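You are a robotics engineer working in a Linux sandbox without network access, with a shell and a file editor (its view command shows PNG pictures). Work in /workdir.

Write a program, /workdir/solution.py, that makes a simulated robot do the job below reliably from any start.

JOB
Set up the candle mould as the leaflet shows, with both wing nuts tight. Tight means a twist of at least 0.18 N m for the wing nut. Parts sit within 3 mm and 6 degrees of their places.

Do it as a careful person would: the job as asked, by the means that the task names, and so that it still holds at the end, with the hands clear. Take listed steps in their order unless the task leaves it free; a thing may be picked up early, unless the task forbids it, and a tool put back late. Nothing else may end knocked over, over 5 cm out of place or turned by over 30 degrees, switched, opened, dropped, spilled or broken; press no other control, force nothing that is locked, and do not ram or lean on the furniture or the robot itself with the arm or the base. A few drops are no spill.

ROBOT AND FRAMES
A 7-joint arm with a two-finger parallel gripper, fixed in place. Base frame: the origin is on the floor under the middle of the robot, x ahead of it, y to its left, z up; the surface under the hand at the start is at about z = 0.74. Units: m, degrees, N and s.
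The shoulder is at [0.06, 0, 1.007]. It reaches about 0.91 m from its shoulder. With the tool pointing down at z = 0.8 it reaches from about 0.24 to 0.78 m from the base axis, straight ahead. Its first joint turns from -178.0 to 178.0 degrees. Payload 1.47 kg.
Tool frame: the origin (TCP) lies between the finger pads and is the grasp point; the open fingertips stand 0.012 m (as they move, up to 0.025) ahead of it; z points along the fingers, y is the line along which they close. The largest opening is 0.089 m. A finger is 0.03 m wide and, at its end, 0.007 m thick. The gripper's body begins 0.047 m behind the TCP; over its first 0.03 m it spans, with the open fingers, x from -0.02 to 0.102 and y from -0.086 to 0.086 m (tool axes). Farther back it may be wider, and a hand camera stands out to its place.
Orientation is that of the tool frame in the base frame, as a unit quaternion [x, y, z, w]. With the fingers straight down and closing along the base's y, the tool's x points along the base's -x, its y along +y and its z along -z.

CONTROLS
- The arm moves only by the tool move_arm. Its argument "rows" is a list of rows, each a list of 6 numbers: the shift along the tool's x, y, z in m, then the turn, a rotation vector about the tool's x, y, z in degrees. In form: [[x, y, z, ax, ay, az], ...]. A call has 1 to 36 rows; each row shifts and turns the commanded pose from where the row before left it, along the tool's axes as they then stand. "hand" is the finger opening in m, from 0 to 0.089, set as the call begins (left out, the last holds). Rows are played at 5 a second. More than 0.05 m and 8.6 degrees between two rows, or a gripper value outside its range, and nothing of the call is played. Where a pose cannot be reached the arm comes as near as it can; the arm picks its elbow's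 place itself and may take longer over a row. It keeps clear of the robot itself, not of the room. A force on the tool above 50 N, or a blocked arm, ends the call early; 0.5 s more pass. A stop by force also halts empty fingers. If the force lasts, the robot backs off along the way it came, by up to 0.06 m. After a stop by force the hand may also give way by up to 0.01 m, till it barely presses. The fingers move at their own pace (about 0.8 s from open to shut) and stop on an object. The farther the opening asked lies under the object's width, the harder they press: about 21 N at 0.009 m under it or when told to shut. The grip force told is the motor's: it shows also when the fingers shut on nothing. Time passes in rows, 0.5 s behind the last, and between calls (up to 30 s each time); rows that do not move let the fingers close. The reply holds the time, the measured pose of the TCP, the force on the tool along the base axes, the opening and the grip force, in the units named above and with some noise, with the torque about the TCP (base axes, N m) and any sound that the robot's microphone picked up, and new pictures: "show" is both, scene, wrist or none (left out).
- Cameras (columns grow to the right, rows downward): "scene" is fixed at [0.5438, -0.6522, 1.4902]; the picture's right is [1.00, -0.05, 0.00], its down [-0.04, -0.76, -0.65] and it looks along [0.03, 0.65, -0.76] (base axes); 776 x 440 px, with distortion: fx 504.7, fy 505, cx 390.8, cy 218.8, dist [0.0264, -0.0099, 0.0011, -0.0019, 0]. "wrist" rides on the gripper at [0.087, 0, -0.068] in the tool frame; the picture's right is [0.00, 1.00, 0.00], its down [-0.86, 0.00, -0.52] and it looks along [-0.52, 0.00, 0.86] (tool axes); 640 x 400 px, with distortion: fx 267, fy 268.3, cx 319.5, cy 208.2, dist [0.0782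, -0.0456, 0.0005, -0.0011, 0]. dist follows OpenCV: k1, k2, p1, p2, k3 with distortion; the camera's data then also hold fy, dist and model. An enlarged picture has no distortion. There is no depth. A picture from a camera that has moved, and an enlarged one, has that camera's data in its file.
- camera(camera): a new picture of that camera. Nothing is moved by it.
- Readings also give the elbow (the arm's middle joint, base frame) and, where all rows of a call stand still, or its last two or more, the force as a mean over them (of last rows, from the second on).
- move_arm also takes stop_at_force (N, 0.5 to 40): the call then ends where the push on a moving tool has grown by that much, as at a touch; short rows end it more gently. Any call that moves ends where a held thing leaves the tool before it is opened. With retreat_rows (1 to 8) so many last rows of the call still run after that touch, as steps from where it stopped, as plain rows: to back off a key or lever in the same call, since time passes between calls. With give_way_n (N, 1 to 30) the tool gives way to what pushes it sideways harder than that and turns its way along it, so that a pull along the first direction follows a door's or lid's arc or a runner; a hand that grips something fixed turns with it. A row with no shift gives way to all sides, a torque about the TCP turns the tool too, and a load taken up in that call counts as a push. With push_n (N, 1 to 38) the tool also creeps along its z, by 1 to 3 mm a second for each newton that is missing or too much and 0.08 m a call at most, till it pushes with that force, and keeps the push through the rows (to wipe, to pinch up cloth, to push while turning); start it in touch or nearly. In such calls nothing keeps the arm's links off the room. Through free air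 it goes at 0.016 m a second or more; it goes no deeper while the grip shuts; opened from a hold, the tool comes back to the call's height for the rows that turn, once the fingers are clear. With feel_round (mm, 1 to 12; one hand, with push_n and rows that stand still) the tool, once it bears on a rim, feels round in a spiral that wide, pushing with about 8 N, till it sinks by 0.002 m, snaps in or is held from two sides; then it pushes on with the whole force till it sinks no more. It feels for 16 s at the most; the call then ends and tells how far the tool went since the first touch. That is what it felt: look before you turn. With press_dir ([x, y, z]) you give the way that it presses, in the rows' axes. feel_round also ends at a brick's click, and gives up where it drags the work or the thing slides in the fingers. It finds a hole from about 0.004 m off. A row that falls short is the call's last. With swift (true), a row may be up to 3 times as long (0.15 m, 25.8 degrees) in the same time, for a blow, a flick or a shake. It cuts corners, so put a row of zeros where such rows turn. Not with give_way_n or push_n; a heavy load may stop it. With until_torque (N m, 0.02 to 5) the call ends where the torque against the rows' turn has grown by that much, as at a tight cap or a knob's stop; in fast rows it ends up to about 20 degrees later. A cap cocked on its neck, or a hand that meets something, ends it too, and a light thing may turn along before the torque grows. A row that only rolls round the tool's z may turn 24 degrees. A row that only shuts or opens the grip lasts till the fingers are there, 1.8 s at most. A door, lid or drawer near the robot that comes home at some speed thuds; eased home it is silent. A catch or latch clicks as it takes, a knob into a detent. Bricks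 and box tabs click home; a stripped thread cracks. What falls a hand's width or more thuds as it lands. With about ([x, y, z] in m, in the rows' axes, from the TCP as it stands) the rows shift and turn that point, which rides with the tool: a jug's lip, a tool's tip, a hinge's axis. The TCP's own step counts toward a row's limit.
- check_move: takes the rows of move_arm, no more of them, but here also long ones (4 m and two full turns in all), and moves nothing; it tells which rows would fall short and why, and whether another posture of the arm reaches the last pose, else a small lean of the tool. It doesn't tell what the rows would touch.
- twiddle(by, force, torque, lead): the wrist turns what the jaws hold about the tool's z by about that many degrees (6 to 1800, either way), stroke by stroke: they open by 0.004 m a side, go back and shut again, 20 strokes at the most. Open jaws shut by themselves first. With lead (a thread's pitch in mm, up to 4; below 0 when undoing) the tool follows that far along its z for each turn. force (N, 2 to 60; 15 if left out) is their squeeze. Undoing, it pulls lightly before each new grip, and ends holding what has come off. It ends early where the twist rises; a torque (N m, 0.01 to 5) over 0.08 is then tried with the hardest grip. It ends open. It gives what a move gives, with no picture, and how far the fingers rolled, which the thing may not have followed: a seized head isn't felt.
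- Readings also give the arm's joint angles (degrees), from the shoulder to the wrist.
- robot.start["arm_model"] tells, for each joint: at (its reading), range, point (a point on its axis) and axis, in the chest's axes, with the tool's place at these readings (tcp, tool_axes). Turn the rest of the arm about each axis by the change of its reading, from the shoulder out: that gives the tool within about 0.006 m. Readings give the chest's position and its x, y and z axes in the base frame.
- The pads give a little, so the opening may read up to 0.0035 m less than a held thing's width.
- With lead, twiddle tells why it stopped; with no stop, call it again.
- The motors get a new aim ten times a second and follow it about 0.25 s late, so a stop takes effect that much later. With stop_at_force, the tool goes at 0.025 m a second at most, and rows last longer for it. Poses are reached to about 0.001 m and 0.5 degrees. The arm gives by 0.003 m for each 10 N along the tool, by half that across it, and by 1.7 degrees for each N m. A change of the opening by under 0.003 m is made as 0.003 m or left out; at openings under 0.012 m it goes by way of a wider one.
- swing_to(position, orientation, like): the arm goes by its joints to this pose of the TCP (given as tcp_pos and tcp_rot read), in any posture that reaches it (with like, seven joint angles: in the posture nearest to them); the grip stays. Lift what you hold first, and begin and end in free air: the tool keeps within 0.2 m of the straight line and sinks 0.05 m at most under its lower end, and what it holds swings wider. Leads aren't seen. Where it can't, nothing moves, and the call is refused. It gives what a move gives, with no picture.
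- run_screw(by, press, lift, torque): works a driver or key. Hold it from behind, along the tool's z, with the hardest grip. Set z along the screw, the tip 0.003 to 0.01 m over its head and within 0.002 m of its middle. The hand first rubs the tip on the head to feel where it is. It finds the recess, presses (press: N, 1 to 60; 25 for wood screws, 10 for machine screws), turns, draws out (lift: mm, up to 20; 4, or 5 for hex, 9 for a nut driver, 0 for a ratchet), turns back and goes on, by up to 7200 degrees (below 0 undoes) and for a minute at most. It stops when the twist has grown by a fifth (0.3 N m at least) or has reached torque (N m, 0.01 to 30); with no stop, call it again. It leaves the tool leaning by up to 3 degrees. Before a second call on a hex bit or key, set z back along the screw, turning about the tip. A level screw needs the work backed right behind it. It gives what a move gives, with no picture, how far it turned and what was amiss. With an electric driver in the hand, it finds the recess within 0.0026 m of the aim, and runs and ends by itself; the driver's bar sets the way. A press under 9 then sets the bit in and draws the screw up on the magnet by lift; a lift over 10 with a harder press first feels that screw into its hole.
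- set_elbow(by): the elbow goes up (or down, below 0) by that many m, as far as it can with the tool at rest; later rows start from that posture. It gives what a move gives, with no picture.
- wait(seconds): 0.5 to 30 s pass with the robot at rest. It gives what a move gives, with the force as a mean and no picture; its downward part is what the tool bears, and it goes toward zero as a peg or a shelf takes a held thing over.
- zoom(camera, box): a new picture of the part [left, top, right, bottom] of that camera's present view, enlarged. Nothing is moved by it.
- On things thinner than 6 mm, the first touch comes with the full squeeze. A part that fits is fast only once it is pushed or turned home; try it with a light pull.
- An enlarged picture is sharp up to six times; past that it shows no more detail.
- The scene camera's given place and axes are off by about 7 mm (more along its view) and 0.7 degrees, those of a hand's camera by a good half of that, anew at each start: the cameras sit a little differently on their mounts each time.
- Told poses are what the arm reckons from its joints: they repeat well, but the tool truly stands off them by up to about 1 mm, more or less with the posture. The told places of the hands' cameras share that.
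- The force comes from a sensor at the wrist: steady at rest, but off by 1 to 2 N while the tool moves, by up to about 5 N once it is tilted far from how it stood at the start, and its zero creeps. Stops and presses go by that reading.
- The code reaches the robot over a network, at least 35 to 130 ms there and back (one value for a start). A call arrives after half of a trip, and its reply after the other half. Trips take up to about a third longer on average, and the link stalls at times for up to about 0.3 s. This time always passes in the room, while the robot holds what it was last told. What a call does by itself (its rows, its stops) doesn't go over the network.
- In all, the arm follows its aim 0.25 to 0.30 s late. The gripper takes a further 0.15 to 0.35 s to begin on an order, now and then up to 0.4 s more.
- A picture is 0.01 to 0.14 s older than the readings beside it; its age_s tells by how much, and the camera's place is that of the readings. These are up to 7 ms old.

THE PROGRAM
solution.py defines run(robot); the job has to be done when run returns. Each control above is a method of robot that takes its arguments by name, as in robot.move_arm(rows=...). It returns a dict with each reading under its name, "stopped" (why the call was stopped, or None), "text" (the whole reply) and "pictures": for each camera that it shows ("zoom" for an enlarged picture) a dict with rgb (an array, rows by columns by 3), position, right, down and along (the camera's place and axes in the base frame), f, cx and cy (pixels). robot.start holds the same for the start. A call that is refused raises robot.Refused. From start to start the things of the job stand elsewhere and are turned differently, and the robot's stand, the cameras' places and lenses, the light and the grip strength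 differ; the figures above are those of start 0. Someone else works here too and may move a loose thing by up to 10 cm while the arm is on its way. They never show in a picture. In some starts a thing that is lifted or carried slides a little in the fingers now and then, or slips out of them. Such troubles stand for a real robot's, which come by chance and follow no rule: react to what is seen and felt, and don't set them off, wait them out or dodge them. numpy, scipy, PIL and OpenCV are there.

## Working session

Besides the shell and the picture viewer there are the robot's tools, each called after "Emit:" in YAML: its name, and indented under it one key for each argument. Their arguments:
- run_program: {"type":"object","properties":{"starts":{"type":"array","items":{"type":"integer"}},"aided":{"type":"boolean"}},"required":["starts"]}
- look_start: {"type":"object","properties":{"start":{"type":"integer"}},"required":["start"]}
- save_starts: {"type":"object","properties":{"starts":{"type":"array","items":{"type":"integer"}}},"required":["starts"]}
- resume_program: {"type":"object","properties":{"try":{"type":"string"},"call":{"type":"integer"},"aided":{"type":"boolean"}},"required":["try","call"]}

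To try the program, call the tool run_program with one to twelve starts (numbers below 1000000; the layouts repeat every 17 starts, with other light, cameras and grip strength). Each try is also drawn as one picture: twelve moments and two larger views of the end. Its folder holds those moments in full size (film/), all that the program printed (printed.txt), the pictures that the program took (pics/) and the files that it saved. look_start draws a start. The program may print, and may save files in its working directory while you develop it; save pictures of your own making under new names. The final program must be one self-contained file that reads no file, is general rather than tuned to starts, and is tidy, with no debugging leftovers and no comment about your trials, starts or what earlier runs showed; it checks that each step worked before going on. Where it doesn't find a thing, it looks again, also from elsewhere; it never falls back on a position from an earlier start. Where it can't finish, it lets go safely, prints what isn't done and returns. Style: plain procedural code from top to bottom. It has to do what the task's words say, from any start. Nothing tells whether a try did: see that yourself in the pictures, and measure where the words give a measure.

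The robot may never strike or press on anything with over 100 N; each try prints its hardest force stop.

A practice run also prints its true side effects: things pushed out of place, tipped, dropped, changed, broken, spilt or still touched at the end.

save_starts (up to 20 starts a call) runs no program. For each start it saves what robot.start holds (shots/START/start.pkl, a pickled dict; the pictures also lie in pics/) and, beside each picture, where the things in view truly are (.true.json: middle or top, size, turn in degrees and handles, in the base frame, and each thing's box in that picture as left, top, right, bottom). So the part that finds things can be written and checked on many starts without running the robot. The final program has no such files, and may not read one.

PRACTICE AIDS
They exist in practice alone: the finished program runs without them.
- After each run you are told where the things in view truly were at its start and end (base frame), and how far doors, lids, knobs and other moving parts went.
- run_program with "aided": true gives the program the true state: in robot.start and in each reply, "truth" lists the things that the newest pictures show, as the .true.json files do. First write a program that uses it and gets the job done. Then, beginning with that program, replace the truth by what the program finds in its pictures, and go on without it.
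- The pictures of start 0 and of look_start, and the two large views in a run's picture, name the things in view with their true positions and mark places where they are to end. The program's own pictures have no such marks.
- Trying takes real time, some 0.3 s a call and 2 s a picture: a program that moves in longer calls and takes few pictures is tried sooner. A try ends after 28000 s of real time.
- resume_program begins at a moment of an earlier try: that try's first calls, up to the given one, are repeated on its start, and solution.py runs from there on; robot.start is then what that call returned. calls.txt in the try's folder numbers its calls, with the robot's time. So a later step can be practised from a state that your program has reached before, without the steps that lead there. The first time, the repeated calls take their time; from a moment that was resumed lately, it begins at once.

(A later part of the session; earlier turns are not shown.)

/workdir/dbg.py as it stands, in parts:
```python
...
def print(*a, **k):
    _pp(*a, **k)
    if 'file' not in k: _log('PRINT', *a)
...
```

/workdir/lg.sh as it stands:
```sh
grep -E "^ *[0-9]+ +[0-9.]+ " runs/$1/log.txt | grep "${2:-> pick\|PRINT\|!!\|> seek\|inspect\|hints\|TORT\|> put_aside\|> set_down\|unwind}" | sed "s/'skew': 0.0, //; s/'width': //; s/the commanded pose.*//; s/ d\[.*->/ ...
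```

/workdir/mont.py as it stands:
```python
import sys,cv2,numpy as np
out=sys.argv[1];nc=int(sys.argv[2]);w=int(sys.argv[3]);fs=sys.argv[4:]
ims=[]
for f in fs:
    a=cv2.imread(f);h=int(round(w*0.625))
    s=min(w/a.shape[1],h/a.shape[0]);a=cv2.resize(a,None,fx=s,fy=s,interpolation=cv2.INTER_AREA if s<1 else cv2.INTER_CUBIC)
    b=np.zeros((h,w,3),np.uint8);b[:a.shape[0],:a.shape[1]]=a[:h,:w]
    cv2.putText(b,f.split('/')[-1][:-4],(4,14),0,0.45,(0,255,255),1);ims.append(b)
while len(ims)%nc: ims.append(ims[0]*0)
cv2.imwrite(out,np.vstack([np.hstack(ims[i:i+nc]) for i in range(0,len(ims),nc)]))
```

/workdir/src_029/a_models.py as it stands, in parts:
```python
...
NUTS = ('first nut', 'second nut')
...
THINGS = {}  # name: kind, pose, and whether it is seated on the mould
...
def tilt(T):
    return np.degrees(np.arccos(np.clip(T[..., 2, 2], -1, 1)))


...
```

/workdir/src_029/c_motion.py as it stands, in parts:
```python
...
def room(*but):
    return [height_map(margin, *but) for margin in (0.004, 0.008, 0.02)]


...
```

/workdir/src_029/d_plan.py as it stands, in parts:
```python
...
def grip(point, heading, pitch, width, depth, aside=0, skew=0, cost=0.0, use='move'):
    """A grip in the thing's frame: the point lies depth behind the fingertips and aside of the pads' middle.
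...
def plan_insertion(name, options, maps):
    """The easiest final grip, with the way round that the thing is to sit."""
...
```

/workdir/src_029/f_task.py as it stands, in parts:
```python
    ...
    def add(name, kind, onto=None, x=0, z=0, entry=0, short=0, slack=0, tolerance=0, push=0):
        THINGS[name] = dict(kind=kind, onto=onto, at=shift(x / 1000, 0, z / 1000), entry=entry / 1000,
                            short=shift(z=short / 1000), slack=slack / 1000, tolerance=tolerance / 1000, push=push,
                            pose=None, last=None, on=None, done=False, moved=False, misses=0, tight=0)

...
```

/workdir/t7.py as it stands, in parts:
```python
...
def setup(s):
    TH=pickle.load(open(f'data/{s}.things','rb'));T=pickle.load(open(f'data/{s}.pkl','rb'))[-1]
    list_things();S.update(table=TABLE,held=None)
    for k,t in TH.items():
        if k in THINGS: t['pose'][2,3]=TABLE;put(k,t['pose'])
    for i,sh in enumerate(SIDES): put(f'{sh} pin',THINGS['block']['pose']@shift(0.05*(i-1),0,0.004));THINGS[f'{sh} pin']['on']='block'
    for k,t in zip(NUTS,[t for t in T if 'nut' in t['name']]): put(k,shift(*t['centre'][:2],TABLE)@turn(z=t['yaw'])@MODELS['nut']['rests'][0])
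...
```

```bash
cd /workdir && sh lg.sh 029_start159 "> pick\|PRINT\|!!\|> put_aside\|> set_down\|unwind\|inspect.*True" 175 | sed -n 8,90p | sed 's/pic[0-9]* share.*->/->/'
```

```text
 104  192.7  > set_down T[ 439.  -341.3  739.9] tilt0.0 yaw78.0
 110  205.0  > pick six-sided seal {0.046, 'cost': 1.082, 'total': 5.463}final>seat
 132  239.6  > pick six-sided pin {0.005, 'cost': 0.008, 'total': 0.015}final>seat
 150  270.2  > pick square pin {0.005, 'cost': 0.012, 'total': 0.012}final>seat
 167  297.9  > pick round pin {0.005, 'cost': 0.0, 'total': 0.003}final>seat
 184  324.9  > pick square tube {0.046, 'cost': 0.021, 'total': 1.506}final>seat
 192  337.6    !! stopped in row 11: the held thing left the tool; 
 192  340.8  PRINT trying again: the square tube slipped out of the fingers
 204  367.1      < inspect square tube [392.7 321.2 762.8] = True -> T[387.9 361.1 762. ] tilt90.2 yaw7.1 TRUE 
 212  377.5  > pick six-sided tube {0.046, 'cost': 0.084, 'total': 1.387}final>seat
 221  390.8    !! stopped in row 7: the held thing left the tool; 
 221  392.6  PRINT trying again: the six-sided tube slipped out of the fingers
 235  437.0      < inspect six-sided tube [657.9 238.8 779.3] = True -> T[692.5 242.9 759.6] tilt60.4 yaw-83.0 TRUE 
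 243  452.1  > pick round tube {0.046, 'cost': 1.278, 'total': 2.68}final>seat
 267  498.1  PRINT trying again: the round tube does not sit right
 267  498.1  > pick round tube {0.046, 'cost': 1.015, 'total': 2.092}final>seat
 283  526.8  > pick square tube {0.046, 'cost': 4.263, 'total': 7.226}move
 289  537.7  > set_down T[ 439.  -341.3  739.9] tilt0.0 yaw-72.0
 295  552.0  > pick square tube {0.046, 'cost': 0.092, 'total': 1.475}final>seat
 311  587.8  > pick six-sided tube {0.048, 'cost': 6.032, 'total': 6.258}spare
 319  600.3    !! stopped in row 5: the held thing left the tool; 
 319  601.6  PRINT trying again: the six-sided tube slipped out of the fingers
 331  635.9      < inspect six-sided tube [671.2 238.1 773.2] = True -> T[709.8 241.  762. ] tilt73.8 yaw-85.6 TRUE 
 333  643.9  > pick six-sided tube {0.042, 'cost': 6.603, 'total': 6.896}spare
 339  652.9    !! stopped in row 6: the held thing left the tool; 
 339  654.4  PRINT trying again: the six-sided tube slipped out of the fingers
 353  690.6      < inspect six-sided tube [672.5 236.  773.2] = True -> T[711.2 236.8 761.7] tilt74.2 yaw-63.7 TRUE 
 355  698.6  > pick six-sided tube {0.036, 'cost': 5.807, 'total': 6.171}spare
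 361  706.7    !! stopped in row 5: the held thing left the tool; 
 361  708.0  PRINT trying again: the six-sided tube slipped out of the fingers
 373  742.8      < inspect six-sided tube [671.9 236.1 773.1] = True -> T[710.3 233.3 761.9] tilt73.6 yaw-94.1 TRUE 
 375  750.9  > pick six-sided tube {0.042, 'cost': 6.418, 'total': 6.708}spare
 381  759.6    !! stopped in row 4: the held thing left the tool; 
 381  760.8  PRINT trying again: the six-sided tube slipped out of the fingers
 395  797.3      < inspect six-sided tube [673.4 242.3 772.3] = True -> T[712.4 239.3 762.7] tilt75.9 yaw85.9 TRUE 
 397  805.4  > pick six-sided tube {0.033, 'cost': 7.424, 'total': 8.155}spare
 404  817.4  > pick six-sided tube {0.033, 'cost': 7.646, 'total': 8.386}spare
 420  856.5      < inspect six-sided tube [675.3 254.2 771.8] = True -> T[714.1 253.8 762.4] tilt76.1 yaw89.6 TRUE 
 420  856.5  > pick six-sided tube {0.036, 'cost': 8.754, 'total': 9.151}spare
 427  871.1    !! stopped in row 4: the held thing left the tool; 
 427  872.4  PRINT trying again: the arm was stopped on its way: stopped in row 4: the held thing left the tool; 
 427  872.4  > set_down T[ 412.9 -370.   762.2] tilt76.1 yaw-42.4
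 428  879.6  PRINT trying again: the six-sided tube slipped out of the fingers
 480 1011.1      < inspect six-sided tube [678.8 249.8 762.9] = True -> T[715.6 253.3 761.8] tilt76.6 yaw-69.4 TRUE 
 482 1019.0  > pick six-sided tube {0.042, 'cost': 7.17, 'total': 7.54}spare
 488 1027.5    !! stopped in row 6: the held thing left the tool; 
 488 1029.1  PRINT trying again: the six-sided tube slipped out of the fingers
 502 1065.0      < inspect six-sided tube [676.2 254.3 771.6] = True -> T[715.1 253.3 761.6] tilt76.5 yaw88.7 TRUE 
 504 1073.0  > pick six-sided tube {0.048, 'cost': 6.76, 'total': 7.118}spare
 510 1082.0    !! stopped in row 6: the held thing left the tool; 
 510 1083.5  PRINT trying again: the six-sided tube slipped out of the fingers
 522 1117.9      < inspect six-sided tube [674.8 256.  771.9] = True -> T[713.7 254.5 761.8] tilt76.3 yaw-91.7 TRUE 
 524 1125.8  > pick six-sided tube {0.036, 'cost': 6.27, 'total': 6.605}spare
 529 1132.8    !! stopped in row 2: the held thing left the tool; 
 531 1137.5  > pick six-sided tube {0.036, 'cost': 6.733, 'total': 7.073}spare
 545 1173.9      < inspect six-sided tube [675.8 263.5 771.5] = True -> T[714.9 264.  762.4] tilt76.3 yaw90.8 TRUE 
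 545 1173.9  > pick six-sided tube {0.048, 'cost': 7.334, 'total': 7.7}spare
 551 1187.4    !! stopped in row 5: the held thing left the tool; 
 551 1188.8  PRINT trying again: the six-sided tube slipped out of the fingers
 565 1225.0      < inspect six-sided tube [674.9 261.1 771.7] = True -> T[713.9 259.3 762.4] tilt76.3 yaw87.6 TRUE 
 567 1232.7  > pick six-sided tube {0.036, 'cost': 7.906, 'total': 8.218}spare
 573 1241.9    !! stopped in row 6: the held thing left the tool; 
 573 1243.3  PRINT trying again: the arm was stopped on its way: stopped in row 6: the held thing left the tool; 
 573 1243.3  > set_down T[ 411.8 -369.   762.3] tilt76.3 yaw-44.4
 574 1251.1  PRINT trying again: the six-sided tube slipped out of the fingers
 624 1373.8      !! None ['out of reach, approached as far as the arm can: row 1']
 631 1388.2      < inspect six-sided tube [682.1 256.7 762.9] = True -> T[638.7 262.8 780.7] tilt103.1 yaw86.4 TRUE 
 633 1396.0  > pick six-sided tube {0.053, 'cost': 5.044, 'total': 13.819}move
 639 1405.8  > set_down T[ 465.8 -311.5  762.9] tilt90.0 yaw-42.0
 645 1420.6  > pick six-sided tube {0.053, 'cost': 5.875, 'total': 7.922}move
 653 1436.0  > set_down T[ 439.  -341.3  739.9] tilt0.0 yaw-72.0
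 659 1447.0  > pick six-sided tube {0.046, 'cost': 0.021, 'total': 1.167}final>seat
 676 1479.8  > pick bridge {0.02, 'cost': 0.068, 'total': 5.306}final>seat
 693 1510.8  > pick second nut {0.04, 'cost': 1.114, 'total': 5.724}final>seat
 711 1542.2  > pick first nut {0.04, 'cost': 0.446, 'total': 4.724}final>seat
 721 1558.4    !! stopped in row 35: the held thing left the tool; 
 721 1566.3  PRINT trying again: the first nut slipped out of the fingers
 776 1772.8      < inspect first nut [328.  178.  739.9] = True -> T[329.9 177.4 751.2] tilt119.0 yaw-150.9 TRUE 
 776 1772.8  > pick first nut {0.04, 'cost': 0.612, 'total': 1.415}move
 783 1790.2  > set_down T[397.5 233.1 747.9] tilt90.0 yaw-144.0
 789 1798.8  > pick first nut {0.04, 'cost': 1.754, 'total': 6.083}final>seat
 791 1805.2  > pick first nut {0.04, 'cost': 13.196, 'total': 17.594}final>seat
 813 1877.0      < inspect first nut [404.7 220.9 749.7] = True -> T[404.8 220.9 739.8] tilt0.9 yaw159.7 TRUE 
```

```bash
cd /workdir && grep -E "^ *(331|395) " runs/029_start159/log.txt | cut -c1-200 | head -4; python3 - <<'E'
import re
for l in open('/workdir/runs/029_start159/log.txt'):
    if l.split()[0] in ('235','331','395','502') and 'inspect' in l: print(re.search(r'pic(\d+)',l).group(1))
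E
awk '($1>=243 && $1<=268)' runs/029_start159/log.txt | cut -c1-200; for s in 154 155 156 158 160; do echo $s; grep PRINT runs/029_start$s/log.txt | cut -c1-120; done
```

```text
 331  635.9      refresh six-sided tube pic107 share 0.88 d[-0.  0. -0.] r[ 0.  0. -0.] T[709.8 241.  762. ] tilt73.8 yaw-85.6
 331  635.9      < inspect six-sided tube [671.2 238.1 773.2] = True pic107 share 0.88 d[-0.  0. -0.] r[ 0.  0. -0.] T[709.8 241.  762. ] tilt73.8 yaw-85.6 -> T[709.8 241.  762. ] tilt73.8 yaw-85.6 TR
 395  797.3      refresh six-sided tube pic131 share 0.87 d[-0. -0. -0.] r[-0.  0.  0.] T[712.4 239.3 762.7] tilt75.9 yaw85.9
 395  797.3      < inspect six-sided tube [673.4 242.3 772.3] = True pic131 share 0.87 d[-0. -0. -0.] r[-0.  0.  0.] T[712.4 239.3 762.7] tilt75.9 yaw85.9 -> T[712.4 239.3 762.7] tilt75.9 yaw85.9 TRUE
79
107
131
172
 243  452.1  refresh six-sided seal pic82 share 0.84 d[0.2 0.  0. ] r[-0.  0.  0.] T[604.6 132.5 755.4] tilt0.3 yaw-150.0
 243  452.1  refresh six-sided pin pic82 share 0.90 d[-0. -0. -0.] r[-0.  0. -0.] T[604.4 132.4 770. ] tilt0.2 yaw89.3
 243  452.1  refresh six-sided pin pic82 share 0.89 d[-0. -0.  0.] r[-0.   0.  -0.1] T[604.4 132.3 770. ] tilt0.2 yaw89.3
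 243  452.1  < look_over six-sided pin = True [0.0003 0.0016 0.1704]
 243  452.1  > pick round tube {'width': 0.046, 'cost': 1.278, 'total': 2.68}final>seat
 244  458.6    < travel T[663.1 525.5 863. ] tilt160.0 yaw38.8 = None z862.1 err[ 0.4 -0.1 -0.8] F[-0.2, 0.4, 0.0] w0.0625 g0.1 J[42, 67, -2, 35, 1, 57, 2]
 245  458.6    refresh round tube pic83 share 0.90 d[ 0.3 -0.2  0. ] r[ 0.   0.  -1.6] T[663.6 525.6 739.9] tilt0.0 yaw7.2
 245  458.6    refresh round tube pic83 share 0.90 d[-0.  0.  0.] r[ 0.   0.  -0.2] T[663.6 525.6 739.9] tilt0.1 yaw7.1
 247  461.8    < sink 0.0300 6 0.0050 [   0.    0. 1000.] = False z812.7 err[ 0.1 -0.3 -0.4] F[-0.3, 0.6, 0.2] w0.0625 g0.0 J[42, 71, -2, 35, 1, 52, 2]
 248  463.4    < set_hand 0.0340 = None z813.0 err[ 0.2 -0.3 -0.1] F[-0.1, 0.6, 0.5] w0.0461 g27.8 J[42, 71, -2, 35, 1, 52, 2]
 249  465.4  < pick = True 
 249  465.4  > insert round tube T[ 0.  0. 16.] tilt0.0 yaw-10.0
 250  471.0    < travel T[604.7 267.6 885.9] tilt160.0 yaw99.4 = None z886.4 err[ 0.1 -0.4  0.5] F[-0.2, 0.6, -0.9] w0.0461 g28.6 J[6, 29, 16, 95, 14, 54, -87]
 251  471.0    < measure_load pic84 = True pic84 share 0.89 d[-0.  0.  0.] r[ 0.  -0.  -0.1] T[604.1 268.1 813.3] tilt0.2 yaw69.2 held [-23.9  -0.1  69. ] vs plan [ 0.7 -0.1  0.2] [-0.2  0.1  0.2]
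 251  471.0    refresh round seal pic84 share 0.64 d[ 0.1  0.2 -0. ] r[ 0.  0. -0.] T[604.4 268.5 755.8] tilt0.3 yaw79.6
 253  474.4    < measure_load pic85 = True pic85 share 0.92 d[-0.  0.  0.] r[0.  0.  0.1] T[604.2 268.9 793.6] tilt0.3 yaw69.7 held [-23.8  -0.4  69.2] vs plan [ 0.8 -0.4  0.3] [-0.2  0.3  0.3]
 253  474.4    refresh round seal pic85 share 0.67 d[ 0.   0.1 -0. ] r[ 0.  0. -0.] T[604.4 268.6 755.8] tilt0.3 yaw79.6
 255  481.0    < sink 0.0140 4 0.0015 = True z844.0 err[ 0.2 -0.3  0. ] F[-0.3, 1.1, 0.5] w0.0461 g28.0 J[6, 32, 16, 96, 14, 49, -89]
 256  481.0    < measure_load pic86 = True pic86 share 0.90 d[0. 0. 0.] r[ 0.  -0.  -0.2] T[605.  268.6 770.8] tilt0.2 yaw69.2 held [-23.7  -0.4  69.3] vs plan [ 0.9 -0.4  0.4] [-0.1  0.1  0.7]
 257  485.9    < set_hand 0.0620 = None z842.8 err[-0.  -0.4 -1.2] F[-0.1, 0.9, 0.2] w0.0619 g0.1 J[6, 32, 16, 96, 14, 48, -89]
 259  487.2  refresh round seal pic87 share 0.77 d[0.2 0.1 0. ] r[0. 0. 0.] T[604.6 268.7 755.8] tilt0.3 yaw79.6
 259  487.2  refresh round tube pic87 share 0.91 d[-0.7  2.6  0.2] r[1.6 0.5 0.2] T[604.  271.2 771.9] tilt1.9 yaw69.8
 259  487.2  refresh round tube pic87 share 0.91 d[-0.   0.1  0.1] r[0.1 0.  0.2] T[603.9 271.3 772. ] tilt1.9 yaw70.0
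 259  487.2  < look_over round tube = True [0.0028 0.0002 1.7010]
 259  487.2  > press round tube 22
 261  490.3    < travel T[603.9 271.3 917. ] tilt180.0 yaw99.8 = None z915.8 err[-0.2 -0.5 -1.1] F[-0.1, 0.8, 0.0] w0.036 g0.1 J[18, 29, 10, 85, -5, 65, -70]
 263  493.5    < sink 0.0200 4 0.0030 = True z875.4 err[0.5 0.  0. ] F[0.5, 1.1, 1.0] w0.0364 g0.1 J[18, 32, 10, 88, -5, 60, -69]
 267  498.1  refresh round seal pic88 share 0.25 d[-0.1  0.1 -0. ] r[0. 0. 0.] T[604.5 268.8 755.8] tilt0.3 yaw79.6
 267  498.1  refresh round tube pic88 share 0.84 d[-0.6  1.3  0.1] r[0.7 0.3 0.2] T[603.3 272.6 772.2] tilt2.8 yaw70.2
 267  498.1  refresh round tube pic88 share 0.84 d[-0.   0.3  0.3] r[ 0.1 -0.1  0.2] T[603.3 272.9 772.5] tilt2.8 yaw70.4
 267  498.1  < look_over round tube = True [0.0045 0.0007 2.5738]
 267  498.1  PRINT trying again: the round tube does not sit right
 267  498.1  > pick round tube {'width': 0.046, 'cost': 1.015, 'total': 2.092}final>seat
 268  503.7    < travel T[605.1 270.  903.6] tilt176.5 yaw70.5 = None z903.3 err[ 0.2 -0.5 -0.2] F[0.2, 0.8, 0.2] w0.0616 g0.0 J[22, 33, 5, 81, -3, 69, -41]
154
  96  182.8  PRINT trying again: the six-sided seal could not be lined up
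 102  188.3  PRINT trying again: the six-sided seal could not be lined up
 206  372.4  PRINT trying again: the six-sided tube slipped out of the fingers
 236  436.0  PRINT trying again: the square tube slipped out of the fingers
 371  709.7  PRINT trying again: the second nut slipped out of the fingers
 563 1152.5  PRINT the mould is set up and both nuts are tight
 563 1152.5  PRINT calls 563 pics 141 cpu 190 time 1152.5 [] [2, 2]
155
1159 1865.4  PRINT not in place: bridge, first nut, second nut - not tight: first nut, second nut
1159 1865.4  PRINT calls 1159 pics 226 cpu 249 time 1865.4 ['bridge', 'first nut', 'second nut'] [0, 0]
156
1169 1805.8  PRINT not in place: bridge, first nut, second nut - not tight: first nut, second nut
1169 1805.8  PRINT calls 1169 pics 228 cpu 254 time 1805.8 ['bridge', 'first nut', 'second nut'] [0, 0]
158
 312  571.1  PRINT trying again: the bridge slipped out of the fingers
 585  989.6  PRINT trying again: the bridge slipped out of the fingers
1028 1659.6  PRINT trying again: the bridge slipped out of the fingers
1167 1879.6  PRINT not in place: bridge, first nut, second nut - not tight: first nut, second nut
1167 1879.6  PRINT calls 1167 pics 237 cpu 260 time 1879.6 ['bridge', 'first nut', 'second nut'] [0, 0]
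160
1172 1755.1  PRINT not in place: bridge, first nut, second nut - not tight: first nut, second nut
1172 1755.1  PRINT calls 1172 pics 228 cpu 249 time 1755.1 ['bridge', 'first nut', 'second nut'] [0, 0]
```

```bash
cd /workdir && python3 mont.py m.png 2 640 runs/029_start159/v/079.jpg runs/029_start159/v/107.jpg runs/029_start159/v/087.jpg runs/029_start159/v/088.jpg; awk '($1>=88 && $1<=102)' runs/029_start154/log.txt | cut -c1-200
```

```text
  88  170.0  < pick = True 
  88  170.0  > insert six-sided seal T[68.  0. 15.] tilt0.0 yaw-60.0
  89  177.2    < travel T[604.9 -65.4 820.8] tilt170.0 yaw89.9 = None z820.3 err[-0.1  0.2 -0.4] F[0.0, 0.3, -0.7] w0.0416 g15.9 J[-13, 25, 10, 109, -20, 46, -79]
  90  177.2    < measure_load pic30 = True pic30 share 0.78 d[-0.  0.  0.] r[0. 0. 0.] T[604.9 -67.7 791.5] tilt0.1 yaw-147.8 held [ 2.5 -0.  28.8] vs plan [ 0.2 -0.   0.6] [ 0.3 -0.1  0. ]
  90  177.2    refresh base pic30 share 0.89 d[-0.2 -0.  -0.1] r[0. 0. 0.] T[604.9  -0.  739.2] tilt0.0 yaw-90.0
  92  178.9    < measure_load pic31 = False pic31 share 0.23 d[ 0.2  0.2 -0.1] r[ 0.4 -0.2  0.3] T[605.  -67.2 769.2] tilt1.2 yaw-148.5 held [ 2.5 -0.  28.8] vs plan [ 0.2 -0.   0.6] [ 0.3 -0.1  0. ]
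  94  180.8    < measure_load pic32 = False pic32 share 0.26 d[ 0.  -0.  -0.1] r[ 0.4 -0.1  0.1] T[605.  -67.7 768.3] tilt1.5 yaw-147.5 held [ 2.5 -0.  28.8] vs plan [ 0.2 -0.   0.6] [ 0.3 -0.1  0. ]
  96  182.8    < measure_load pic33 = False pic33 share 0.26 d[ 0.  -0.5 -0.2] r[-0.4  0.1  0.1] T[604.8 -68.4 768.7] tilt0.4 yaw-148.0 held [ 2.5 -0.  28.8] vs plan [ 0.2 -0.   0.6] [ 0.3 -0.1  0. ]
  96  182.8  PRINT trying again: the six-sided seal could not be lined up
  96  182.8  > insert six-sided seal T[68.  0. 15.] tilt0.0 yaw-60.0
  98  184.8    < measure_load pic34 = False pic34 share 0.27 d[-0.1  0.1 -0.1] r[1.  0.2 0. ] T[605.6 -67.7 788.7] tilt2.5 yaw-147.6 held [ 2.5 -0.  28.8] vs plan [ 0.2 -0.   0.6] [ 0.3 -0.1  0. ]
 100  186.5    < measure_load pic35 = False pic35 share 0.26 d[-0.1 -0.2 -0.2] r[ 0.4  0.1 -0.2] T[605.6 -68.3 788.8] tilt1.6 yaw-147.7 held [ 2.5 -0.  28.8] vs plan [ 0.2 -0.   0.6] [ 0.3 -0.1  0. ]
 102  188.3    < measure_load pic36 = False pic36 share 0.26 d[-0.1 -0.  -0.1] r[ 0.6 -0.1 -0.1] T[605.7 -68.1 788.9] tilt1.8 yaw-147.6 held [ 2.5 -0.  28.8] vs plan [ 0.2 -0.   0.6] [ 0.3 -0.1  0. ]
 102  188.3  PRINT trying again: the six-sided seal could not be lined up
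 102  188.3  > put_aside
 102  188.3    > set_down T[ 472.6 -299.8  739.6] tilt0.0 yaw83.9
```

View /workdir/m.png

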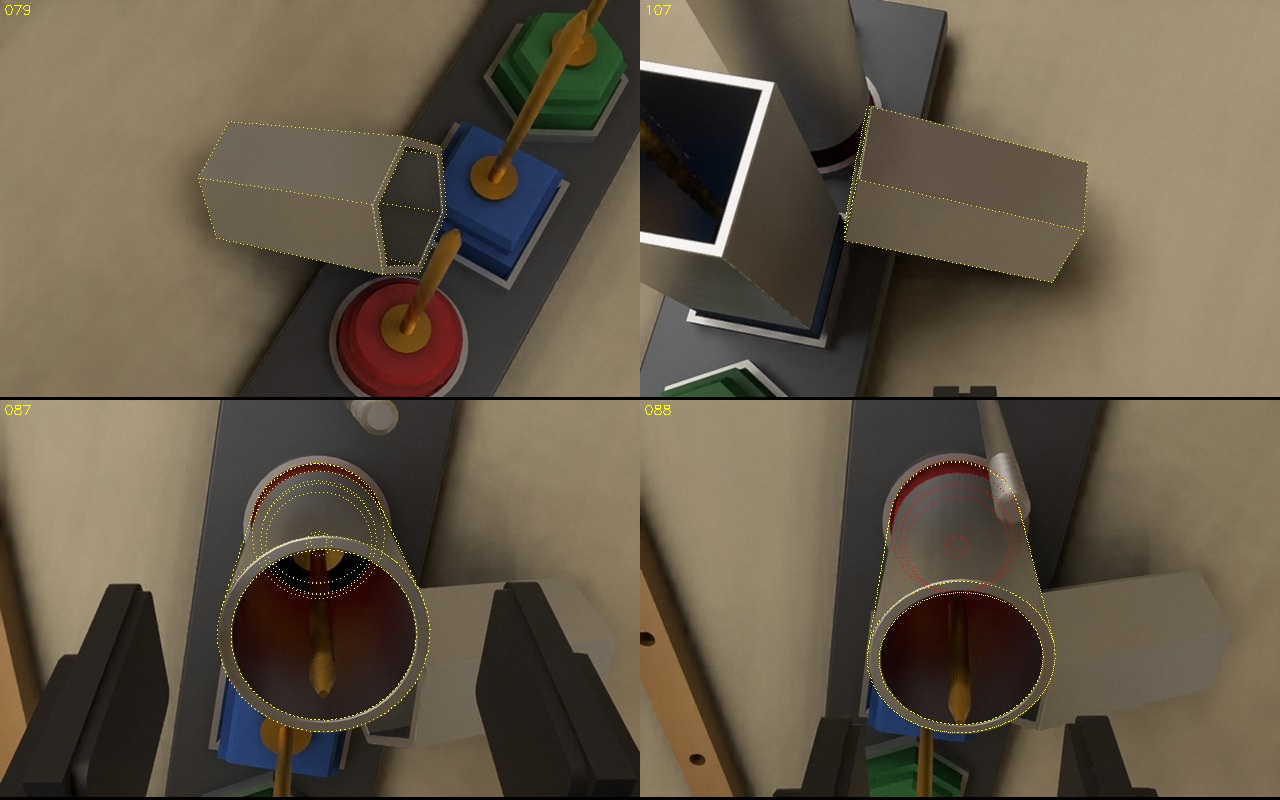

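```bash
cd /workdir && python3 mont.py m.png 2 640 runs/029_start154/v/030.jpg runs/029_start154/v/031.jpg runs/029_start161/v/019.jpg runs/029_start161/v/039.jpg; awk '($1>=102 && $1<=112)' runs/029_start154/log.txt | cut -c1-200
```

```text
 102  188.3    < measure_load pic36 = False pic36 share 0.26 d[-0.1 -0.  -0.1] r[ 0.6 -0.1 -0.1] T[605.7 -68.1 788.9] tilt1.8 yaw-147.6 held [ 2.5 -0.  28.8] vs plan [ 0.2 -0.   0.6] [ 0.3 -0.1  0. ]
 102  188.3  PRINT trying again: the six-sided seal could not be lined up
 102  188.3  > put_aside
 102  188.3    > set_down T[ 472.6 -299.8  739.6] tilt0.0 yaw83.9
 103  194.8      < travel T[ 474.7 -301.2  793.5] tilt170.1 yaw-36.1 = None z793.6 err[-0.5  0.1  0.1] F[0.6, -0.1, -0.6] w0.042 g13.9 J[-25, 28, -11, 107, 6, 54, -4]
 104  194.8      < measure_load pic37 = False pic37 share 0.28 d[-0.   0.  -0.5] r[-0.6 -0.7  0. ] T[ 471.5 -299.3  760.3] tilt1.8 yaw86.2 held [ 2.5 -0.  28.8] vs plan [ 0.2 -0.   0.6] [ 0.3 -0.1  0.
 106  197.8      < sink 0.0400 3 = True z780.0 err[-0.2  0.2  0. ] F[-0.7, 0.6, 1.1] w0.042 g14.3 J[-25, 30, -11, 107, 7, 53, -4]
 107  199.3      < set_hand 0.0620 = None z779.9 err[-0.1  0.2 -0.1] F[0.3, 0.1, -0.1] w0.0619 g0.2 J[-25, 30, -11, 107, 7, 53, -4]
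 108  200.7  > pick six-sided seal {'width': 0.046, 'cost': 1.082, 'total': 5.495}final>seat
 109  202.7    < travel T[ 474.3 -301.   817.9] tilt170.0 yaw-36.1 = None z818.2 err[-0.2  0.4  0.3] F[0.1, 0.4, 0.1] w0.0619 g0.1 J[-25, 26, -12, 106, 6, 57, -3]
 110  202.7    refresh six-sided seal pic38 share 0.30 d[-0.7  0.7 -0. ] r[ 0.   0.  -0.1] T[ 471.4 -298.8  739.6] tilt0.0 yaw83.8
 110  202.7    > seek six-sided seal
 111  205.4      < travel T[ 454.  -286.3  973. ] tilt170.0 yaw-36.0 = None z972.5 err[-0.5  0.2 -0.4] F[0.0, 0.2, -0.5] w0.0619 g0.0 J[-22, -4, -13, 123, -1, 50, 1]
```

View /workdir/m.png

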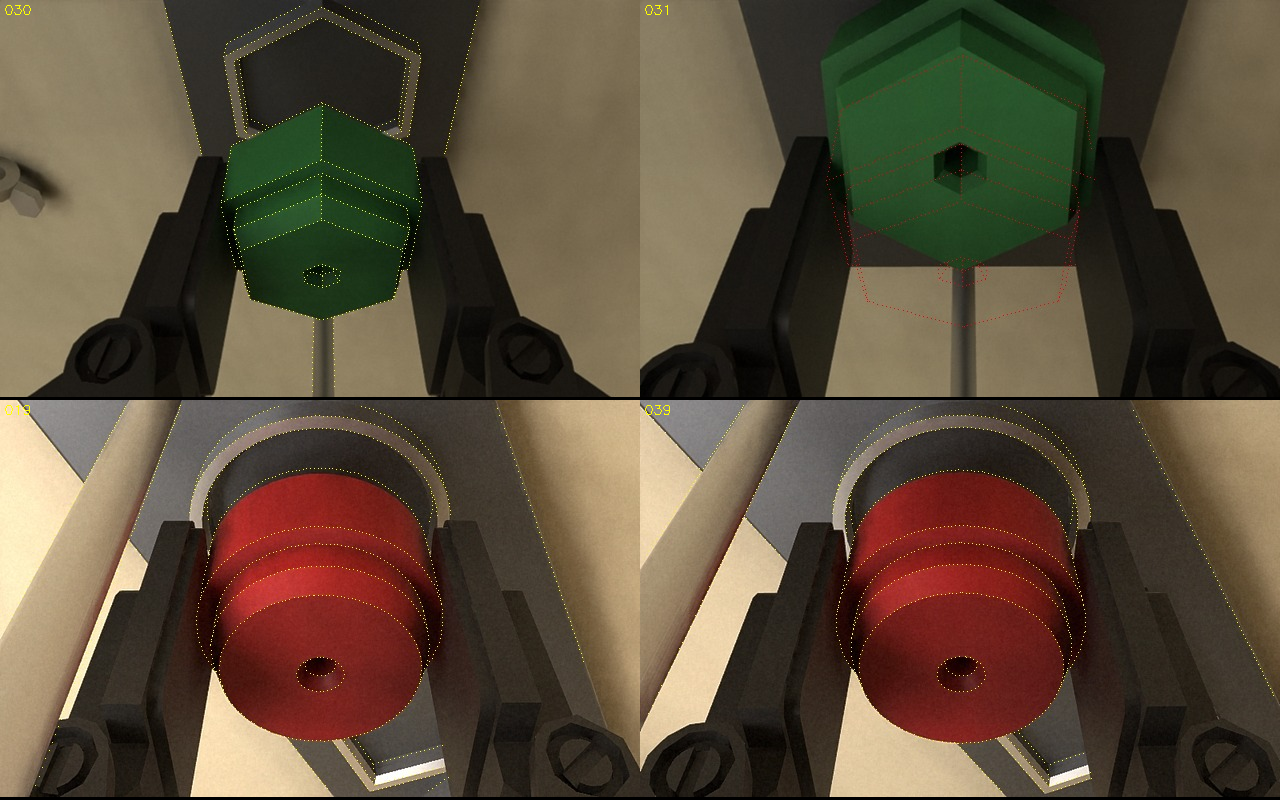

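```bash
cd /workdir && cat > q2.py <<'E'
import re,glob
rows=[]
for f in sorted(glob.glob('runs/02[6-9]*/log.txt')):
    L=open(f).read().split('\n');touched=set()
    for i,l in enumerate(L):
        m=re.search(r"> pick (\w+ nut) \{'width': 0.04, 'cost': ([\d.]+).*\}(\S+)",l)
        if not m: continue
        blk=[]
        for k in L[i+1:i+25]:
            if '> pick' in k or '> insert' in k or '> set_down' in k or '> seek' in k: break
            blk.append(k)
        t='\n'.join(blk);sh=re.search(r'set_hand 0.0280.*err\[(.*?)\].*F\[(.*?)\] w([\d.]+)',t)
        if not sh: continue
        lean=180-float(re.search(r'travel T.*?tilt([\d.]+)',t).group(1));nt=re.findall(r'refresh \w+ nut.* tilt([\d.]+)',t)
        ok='< pick = True' in t
        rows.append((m.group(1) in touched,float(nt[-1]) if nt else 0,round(lean),m.group(3),float(m.group(2)),float(sh.group(3))*1e3,float(sh.group(1).split()[-1]),ok,f[5:17]))
        touched.add(m.group(1))
print(len(rows),'first picks ok',sum(r[7] for r in rows if not r[0]),'of',sum(1 for r in rows if not r[0]))
for r in sorted(r for r in rows if (r[0] and 85<r[1]<95) or not r[7]): print(*r)
E
python3 q2.py | sort -k3,3n | cut -c1-90 | head -70; cat chain.py | head -70
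```

```text
85 first picks ok 30 of 30
True 89.6 1 move 0.094 39.199999999999996 1.5 True 029_start161
True 90.1 1 move 0.598 39.199999999999996 1.5 True 029_start161
True 90.2 1 move 0.064 39.199999999999996 1.2 True 029_start161
True 90.6 1 move 3.254 39.199999999999996 1.4 True 029_start161
True 89.9 3 final>seat 1.088 39.199999999999996 1.3 True 028_start150
True 90.4 3 final>seat 1.509 39.199999999999996 1.5 True 029_start161
True 90.5 4 final>seat 1.512 39.1 1.3 True 028_start146
True 89.8 10 final>seat 1.143 39.199999999999996 1.6 True 027_start144
True 90.1 10 move 4.76 39.199999999999996 1.3 True 028_start150
True 90.8 10 final>seat 0.759 39.300000000000004 1.3 True 027_start138
True 90.5 11 final>seat 2.38 39.199999999999996 1.4 True 027_start142
True 89.9 20 final>seat 10.513 38.199999999999996 3.4 False 029_start161
True 89.9 20 final>seat 10.661 38.199999999999996 2.6 False 029_start161
True 90.1 20 final>seat 10.575 26.3 0.0 False 029_start161
True 90.1 20 final>seat 10.6 26.599999999999998 0.0 False 029_start161
True 90.1 20 final>seat 10.883 37.400000000000006 3.8 False 029_start161
True 90.1 20 final>seat 10.988 28.400000000000002 0.0 False 029_start161
True 90.1 20 final>seat 11.118 25.9 0.0 False 029_start161
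True 90.1 20 final>seat 11.236 22.700000000000003 0.0 False 029_start161
True 90.1 20 final>seat 8.081 27.7 0.0 False 029_start161
True 90.2 20 final>seat 10.312 27.7 0.0 False 029_start161
True 90.2 20 final>seat 11.394 38.199999999999996 2.8 False 029_start161
True 90.5 20 final>seat 10.338 27.7 0.0 False 029_start161
True 90.5 21 final>seat 13.134 38.9 1.7 False 029_start161
True 90.6 21 final>seat 12.084 38.9 2.0 False 029_start161
True 89.7 30 final>seat 13.196 28.1 1.7 False 029_start159
# follows the recovery plans of modelled drops till the thing can go into its place
__name__='x';exec(open('cover.py').read())
part,key=int(sys.argv[1]),sys.argv[2].split(',');C=Counter();t0=time.time()
idx=[int(a) for a in sys.argv[3:]] or [i for i,d in enumerate(D) if d['name'].split()[-1] in key and abs(d['pose'][0,3]-.65)<.35 and d['pose'][2,3]<1]
rng=np.random.default_rng(part)
if 'rests' in key: idx=[i for i in idx if i%5==0]
for i in idx[part::2]:
    n=stage(i)
    if 'rests' in key:
        mm=MODELS[THINGS[n]['kind']];ri=rng.integers(len(mm['rests']));T=nearest_twin(n,shift(*free_spots(n)[rng.integers(4)])@turn(z=rng.uniform(0,360))@mm['rests'][ri]);THINGS[n].update(pose=T,last=T);D[i]=dict(D[i],pose=T)
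    k=n.split()[-1];t=THINGS[n];m=MODELS[t['kind']];seq=[]
    if on_its_way_in(n) or (k=='nut' and t['pose'][2,3]>.87): continue
    for _ in range(5):
        p=plan_for(n)
        if not p: seq.append('none');break
        if 'seat' in p: seq.append('SEAT');break
        seq.append('spare' if p['use']=='spare' else 'move');T=p['spot']
        if p['use']=='spare':
            c=apply(T,m['middle']);cands=[turn(z=y)@r@turn(z=s) for r in m['rests'] for y in range(0,360,5) for s in (range(0,360,m['period'] if m['period']<360 else 15 if k=='pin' else 180))]
            if k=='bridge': cands+=[x@turn(x=180) for x in cands]
            if k=='tube': cands+=[x@turn(x=180) for x in cands]
            if k=='nut': cands=[x for x in cands if x[2,2]>-.8]
            T=max(cands,key=lambda x:np.trace(x[:3,:3].T@T[:3,:3]));T=placed(T,(0,0,0));T=placed(T,[*(c-apply(T,m['middle']))[:2],TABLE-apply(T,m['V'])[:,2].min()]);T=nearest_twin(n,T)
        t.update(pose=T,last=T,moved=p['use']!='spare')
    C[k,' '.join(seq)]+=1
    if seq[-1]!='SEAT' or len(sys.argv)>3: print(how(i),seq,p and (round(p['cost'],1),round(p['total'],1),round(180-tilt(p['pose']))),flush=True)
print(sorted(C.items()),round(time.time()-t0))
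```

```bash
cd /workdir && cat > q3.py <<'E'
__name__='x';exec(open('t7.py').read())
seen={}
for s in range(102,119):
    setup(s);B=THINGS['base']['pose']
    for n,t in THINGS.items():
        if t['onto'] and n not in NUTS: t['pose']=t['last']=THINGS[t['onto']]['pose']@t['at']
    for n in NUTS:
        o=[x for x in NUTS if x!=n][0];sv=THINGS[o]['pose'];THINGS[o]['pose']=B@THINGS[o]['at']
        maps=room(n);r=[]
        for side in(-1,1):
          for pitch,aside in ((60,8),(70,6),(70,11),(75,10),(78,10),(80,9),(87,7)):
            g=grip((0,0,12),90,side*pitch,40,5,-side*aside,use='final');p=plan_insertion(n,[g],maps)
            r.append(f"{p['total']:4.1f}" if p else '  - ')
          r.append('|')
        print(s%17,n[:3],((B@THINGS[n]['at'])[:2,3]).round(2),*r)
        THINGS[o]['pose']=sv
E
python3 q3.py
```

```text
0 fir [0.66 0.12]  3.9  4.1  5.0  4.5   -    -   4.9 |  3.5  3.7  4.6  4.1   -    -   4.4 |
0 sec [ 0.66 -0.12]  4.1  4.1  5.0  4.6   -    -   4.9 |  3.7  3.7  4.7  4.1   -    -   4.4 |
1 fir [0.6  0.12]  3.8  4.0  4.3  4.5  4.5  4.7  4.7 |  3.4  3.6  3.9  4.0  4.1  4.2  4.3 |
1 sec [ 0.6  -0.12]  3.8  4.0  4.3  4.4  4.5  4.6  4.8 |  3.4  3.6  3.9  3.9  4.1  4.1  4.3 |
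2 fir [0.61 0.17]  4.0  4.0  4.2  4.5  4.4  4.5  4.6 |  3.5  3.6  3.7  4.0  3.9  4.0  4.1 |
2 sec [ 0.61 -0.07]  3.9  4.1  4.4  4.4  4.4  4.4  4.6 |  3.4  3.6  3.8  3.9  3.9  3.9  4.1 |
3 fir [0.6  0.07]  3.8  4.0  4.2  4.4  4.4  4.4  4.6 |  3.4  3.5  3.7  3.9  3.9  3.9  4.1 |
3 sec [ 0.61 -0.17]  4.0  4.0  4.2  4.3  4.6  4.5  4.5 |  3.5  3.6  3.7  3.8  4.1  4.0  4.0 |
4 fir [0.61 0.17]  3.8  4.2  4.3  4.5  4.6  4.6  4.8 |  3.4  3.7  3.9  4.0  4.1  4.1  4.3 |
4 sec [ 0.6  -0.07]  3.9  4.1  4.4  4.5  4.5  4.6  4.6 |  3.4  3.5  3.8  4.0  4.0  4.1  4.1 |
5 fir [0.61 0.07]  3.9  4.1  4.2  4.4  4.4  4.4  4.6 |  3.4  3.5  3.7  3.9  3.9  3.9  4.0 |
5 sec [ 0.61 -0.17]  3.8  4.0  4.3  4.4  4.5  4.6  4.6 |  3.4  3.6  3.9  3.9  4.0  4.1  4.1 |
6 fir [0.6  0.32]  4.3  4.3  4.6   -    -    -    -  |   -   3.9  4.3   -    -    -    -  |
6 sec [0.61 0.08]  3.9  4.1  4.4  4.6  4.6  4.7  4.8 |  3.4  3.6  3.8  4.0  4.0  4.1  4.1 |
7 fir [ 0.61 -0.08]  3.9  4.1  4.4  4.5  4.5  4.6  4.8 |  3.4  3.6  3.8  3.9  3.9  4.0  4.1 |
7 sec [ 0.61 -0.32]  4.3   -   4.6   -    -    -    -  |   -    -   4.3   -    -    -    -  |
8 fir [0.6  0.32]  4.3   -   4.6   -    -    -    -  |   -    -   4.2   -    -    -    -  |
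8 sec [0.61 0.08]  3.9  4.1  4.4  4.5  4.6  4.6  4.8 |  3.4  3.6  3.9  3.9  4.0  4.0  4.1 |
9 fir [0.61 0.12]  3.9  4.1  4.3  4.4  4.5  4.6  4.7 |  3.4  3.6  3.7  3.9  4.1  4.1  4.3 |
9 sec [ 0.61 -0.12]  3.9  4.1  4.4  4.5  4.6  4.7  4.8 |  3.4  3.6  3.9  4.0  4.1  4.1  4.2 |
10 fir [0.6  0.17]  3.9  4.0  4.4  4.4  4.6  4.7  4.6 |  3.5  3.5  3.9  3.9  4.1  4.2  4.1 |
10 sec [ 0.6  -0.07]  3.8  4.0  4.2  4.4  4.4  4.4  4.6 |  3.3  3.5  3.7  3.9  3.9  3.9  4.1 |
11 fir [0.6  0.12]  3.8  4.0  4.3  4.4  4.5  4.6  4.7 |  3.4  3.5  3.8  3.9  4.1  4.1  4.2 |
11 sec [ 0.61 -0.12]  3.9  4.1  4.3  4.5  4.6  4.7  4.8 |  3.4  3.6  3.8  4.0  4.1  4.1  4.3 |
12 fir [0.6  0.32]  4.3  4.3   -    -    -    -    -  |   -   3.9   -    -    -    -    -  |
12 sec [0.6  0.08]  3.9  4.1  4.4  4.6  4.6  4.7  4.8 |  3.4  3.6  3.9  4.0  4.0  4.1  4.1 |
13 fir [0.61 0.22]  4.1  4.0  4.3  4.6  4.6  4.7  4.8 |  3.7  3.6  3.9  4.1  4.2  4.2  4.4 |
13 sec [ 0.61 -0.02]  3.9  4.1  4.4  4.5  4.6  4.6  4.7 |  3.4  3.6  3.9  3.9  4.0  4.0  4.1 |
14 fir [0.6  0.07]  3.8  4.0  4.3  4.4  4.4  4.4  4.6 |  3.3  3.5  3.8  3.9  3.9  3.9  4.1 |
14 sec [ 0.6  -0.17]  3.9  4.3  4.2  4.5  4.5  4.5  4.8 |  3.5  3.8  3.7  4.0  4.0  4.0  4.3 |
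15 fir [0.6  0.17]  3.9  4.0  4.3  4.5  4.5  4.6  4.6 |  3.5  3.5  3.9  4.0  4.0  4.1  4.1 |
15 sec [ 0.61 -0.07]  3.9  4.1  4.2  4.4  4.4  4.4  4.6 |  3.4  3.6  3.7  3.8  3.9  3.9  4.0 |
16 fir [0.6  0.17]  3.9  4.0  4.3  4.6  4.6  4.6  4.6 |  3.5  3.5  3.8  4.1  4.1  4.1  4.1 |
16 sec [ 0.6  -0.07]  3.8  4.0  4.2  4.4  4.4  4.4  4.6 |  3.4  3.5  3.7  3.9  3.9  3.9  4.1 |
```

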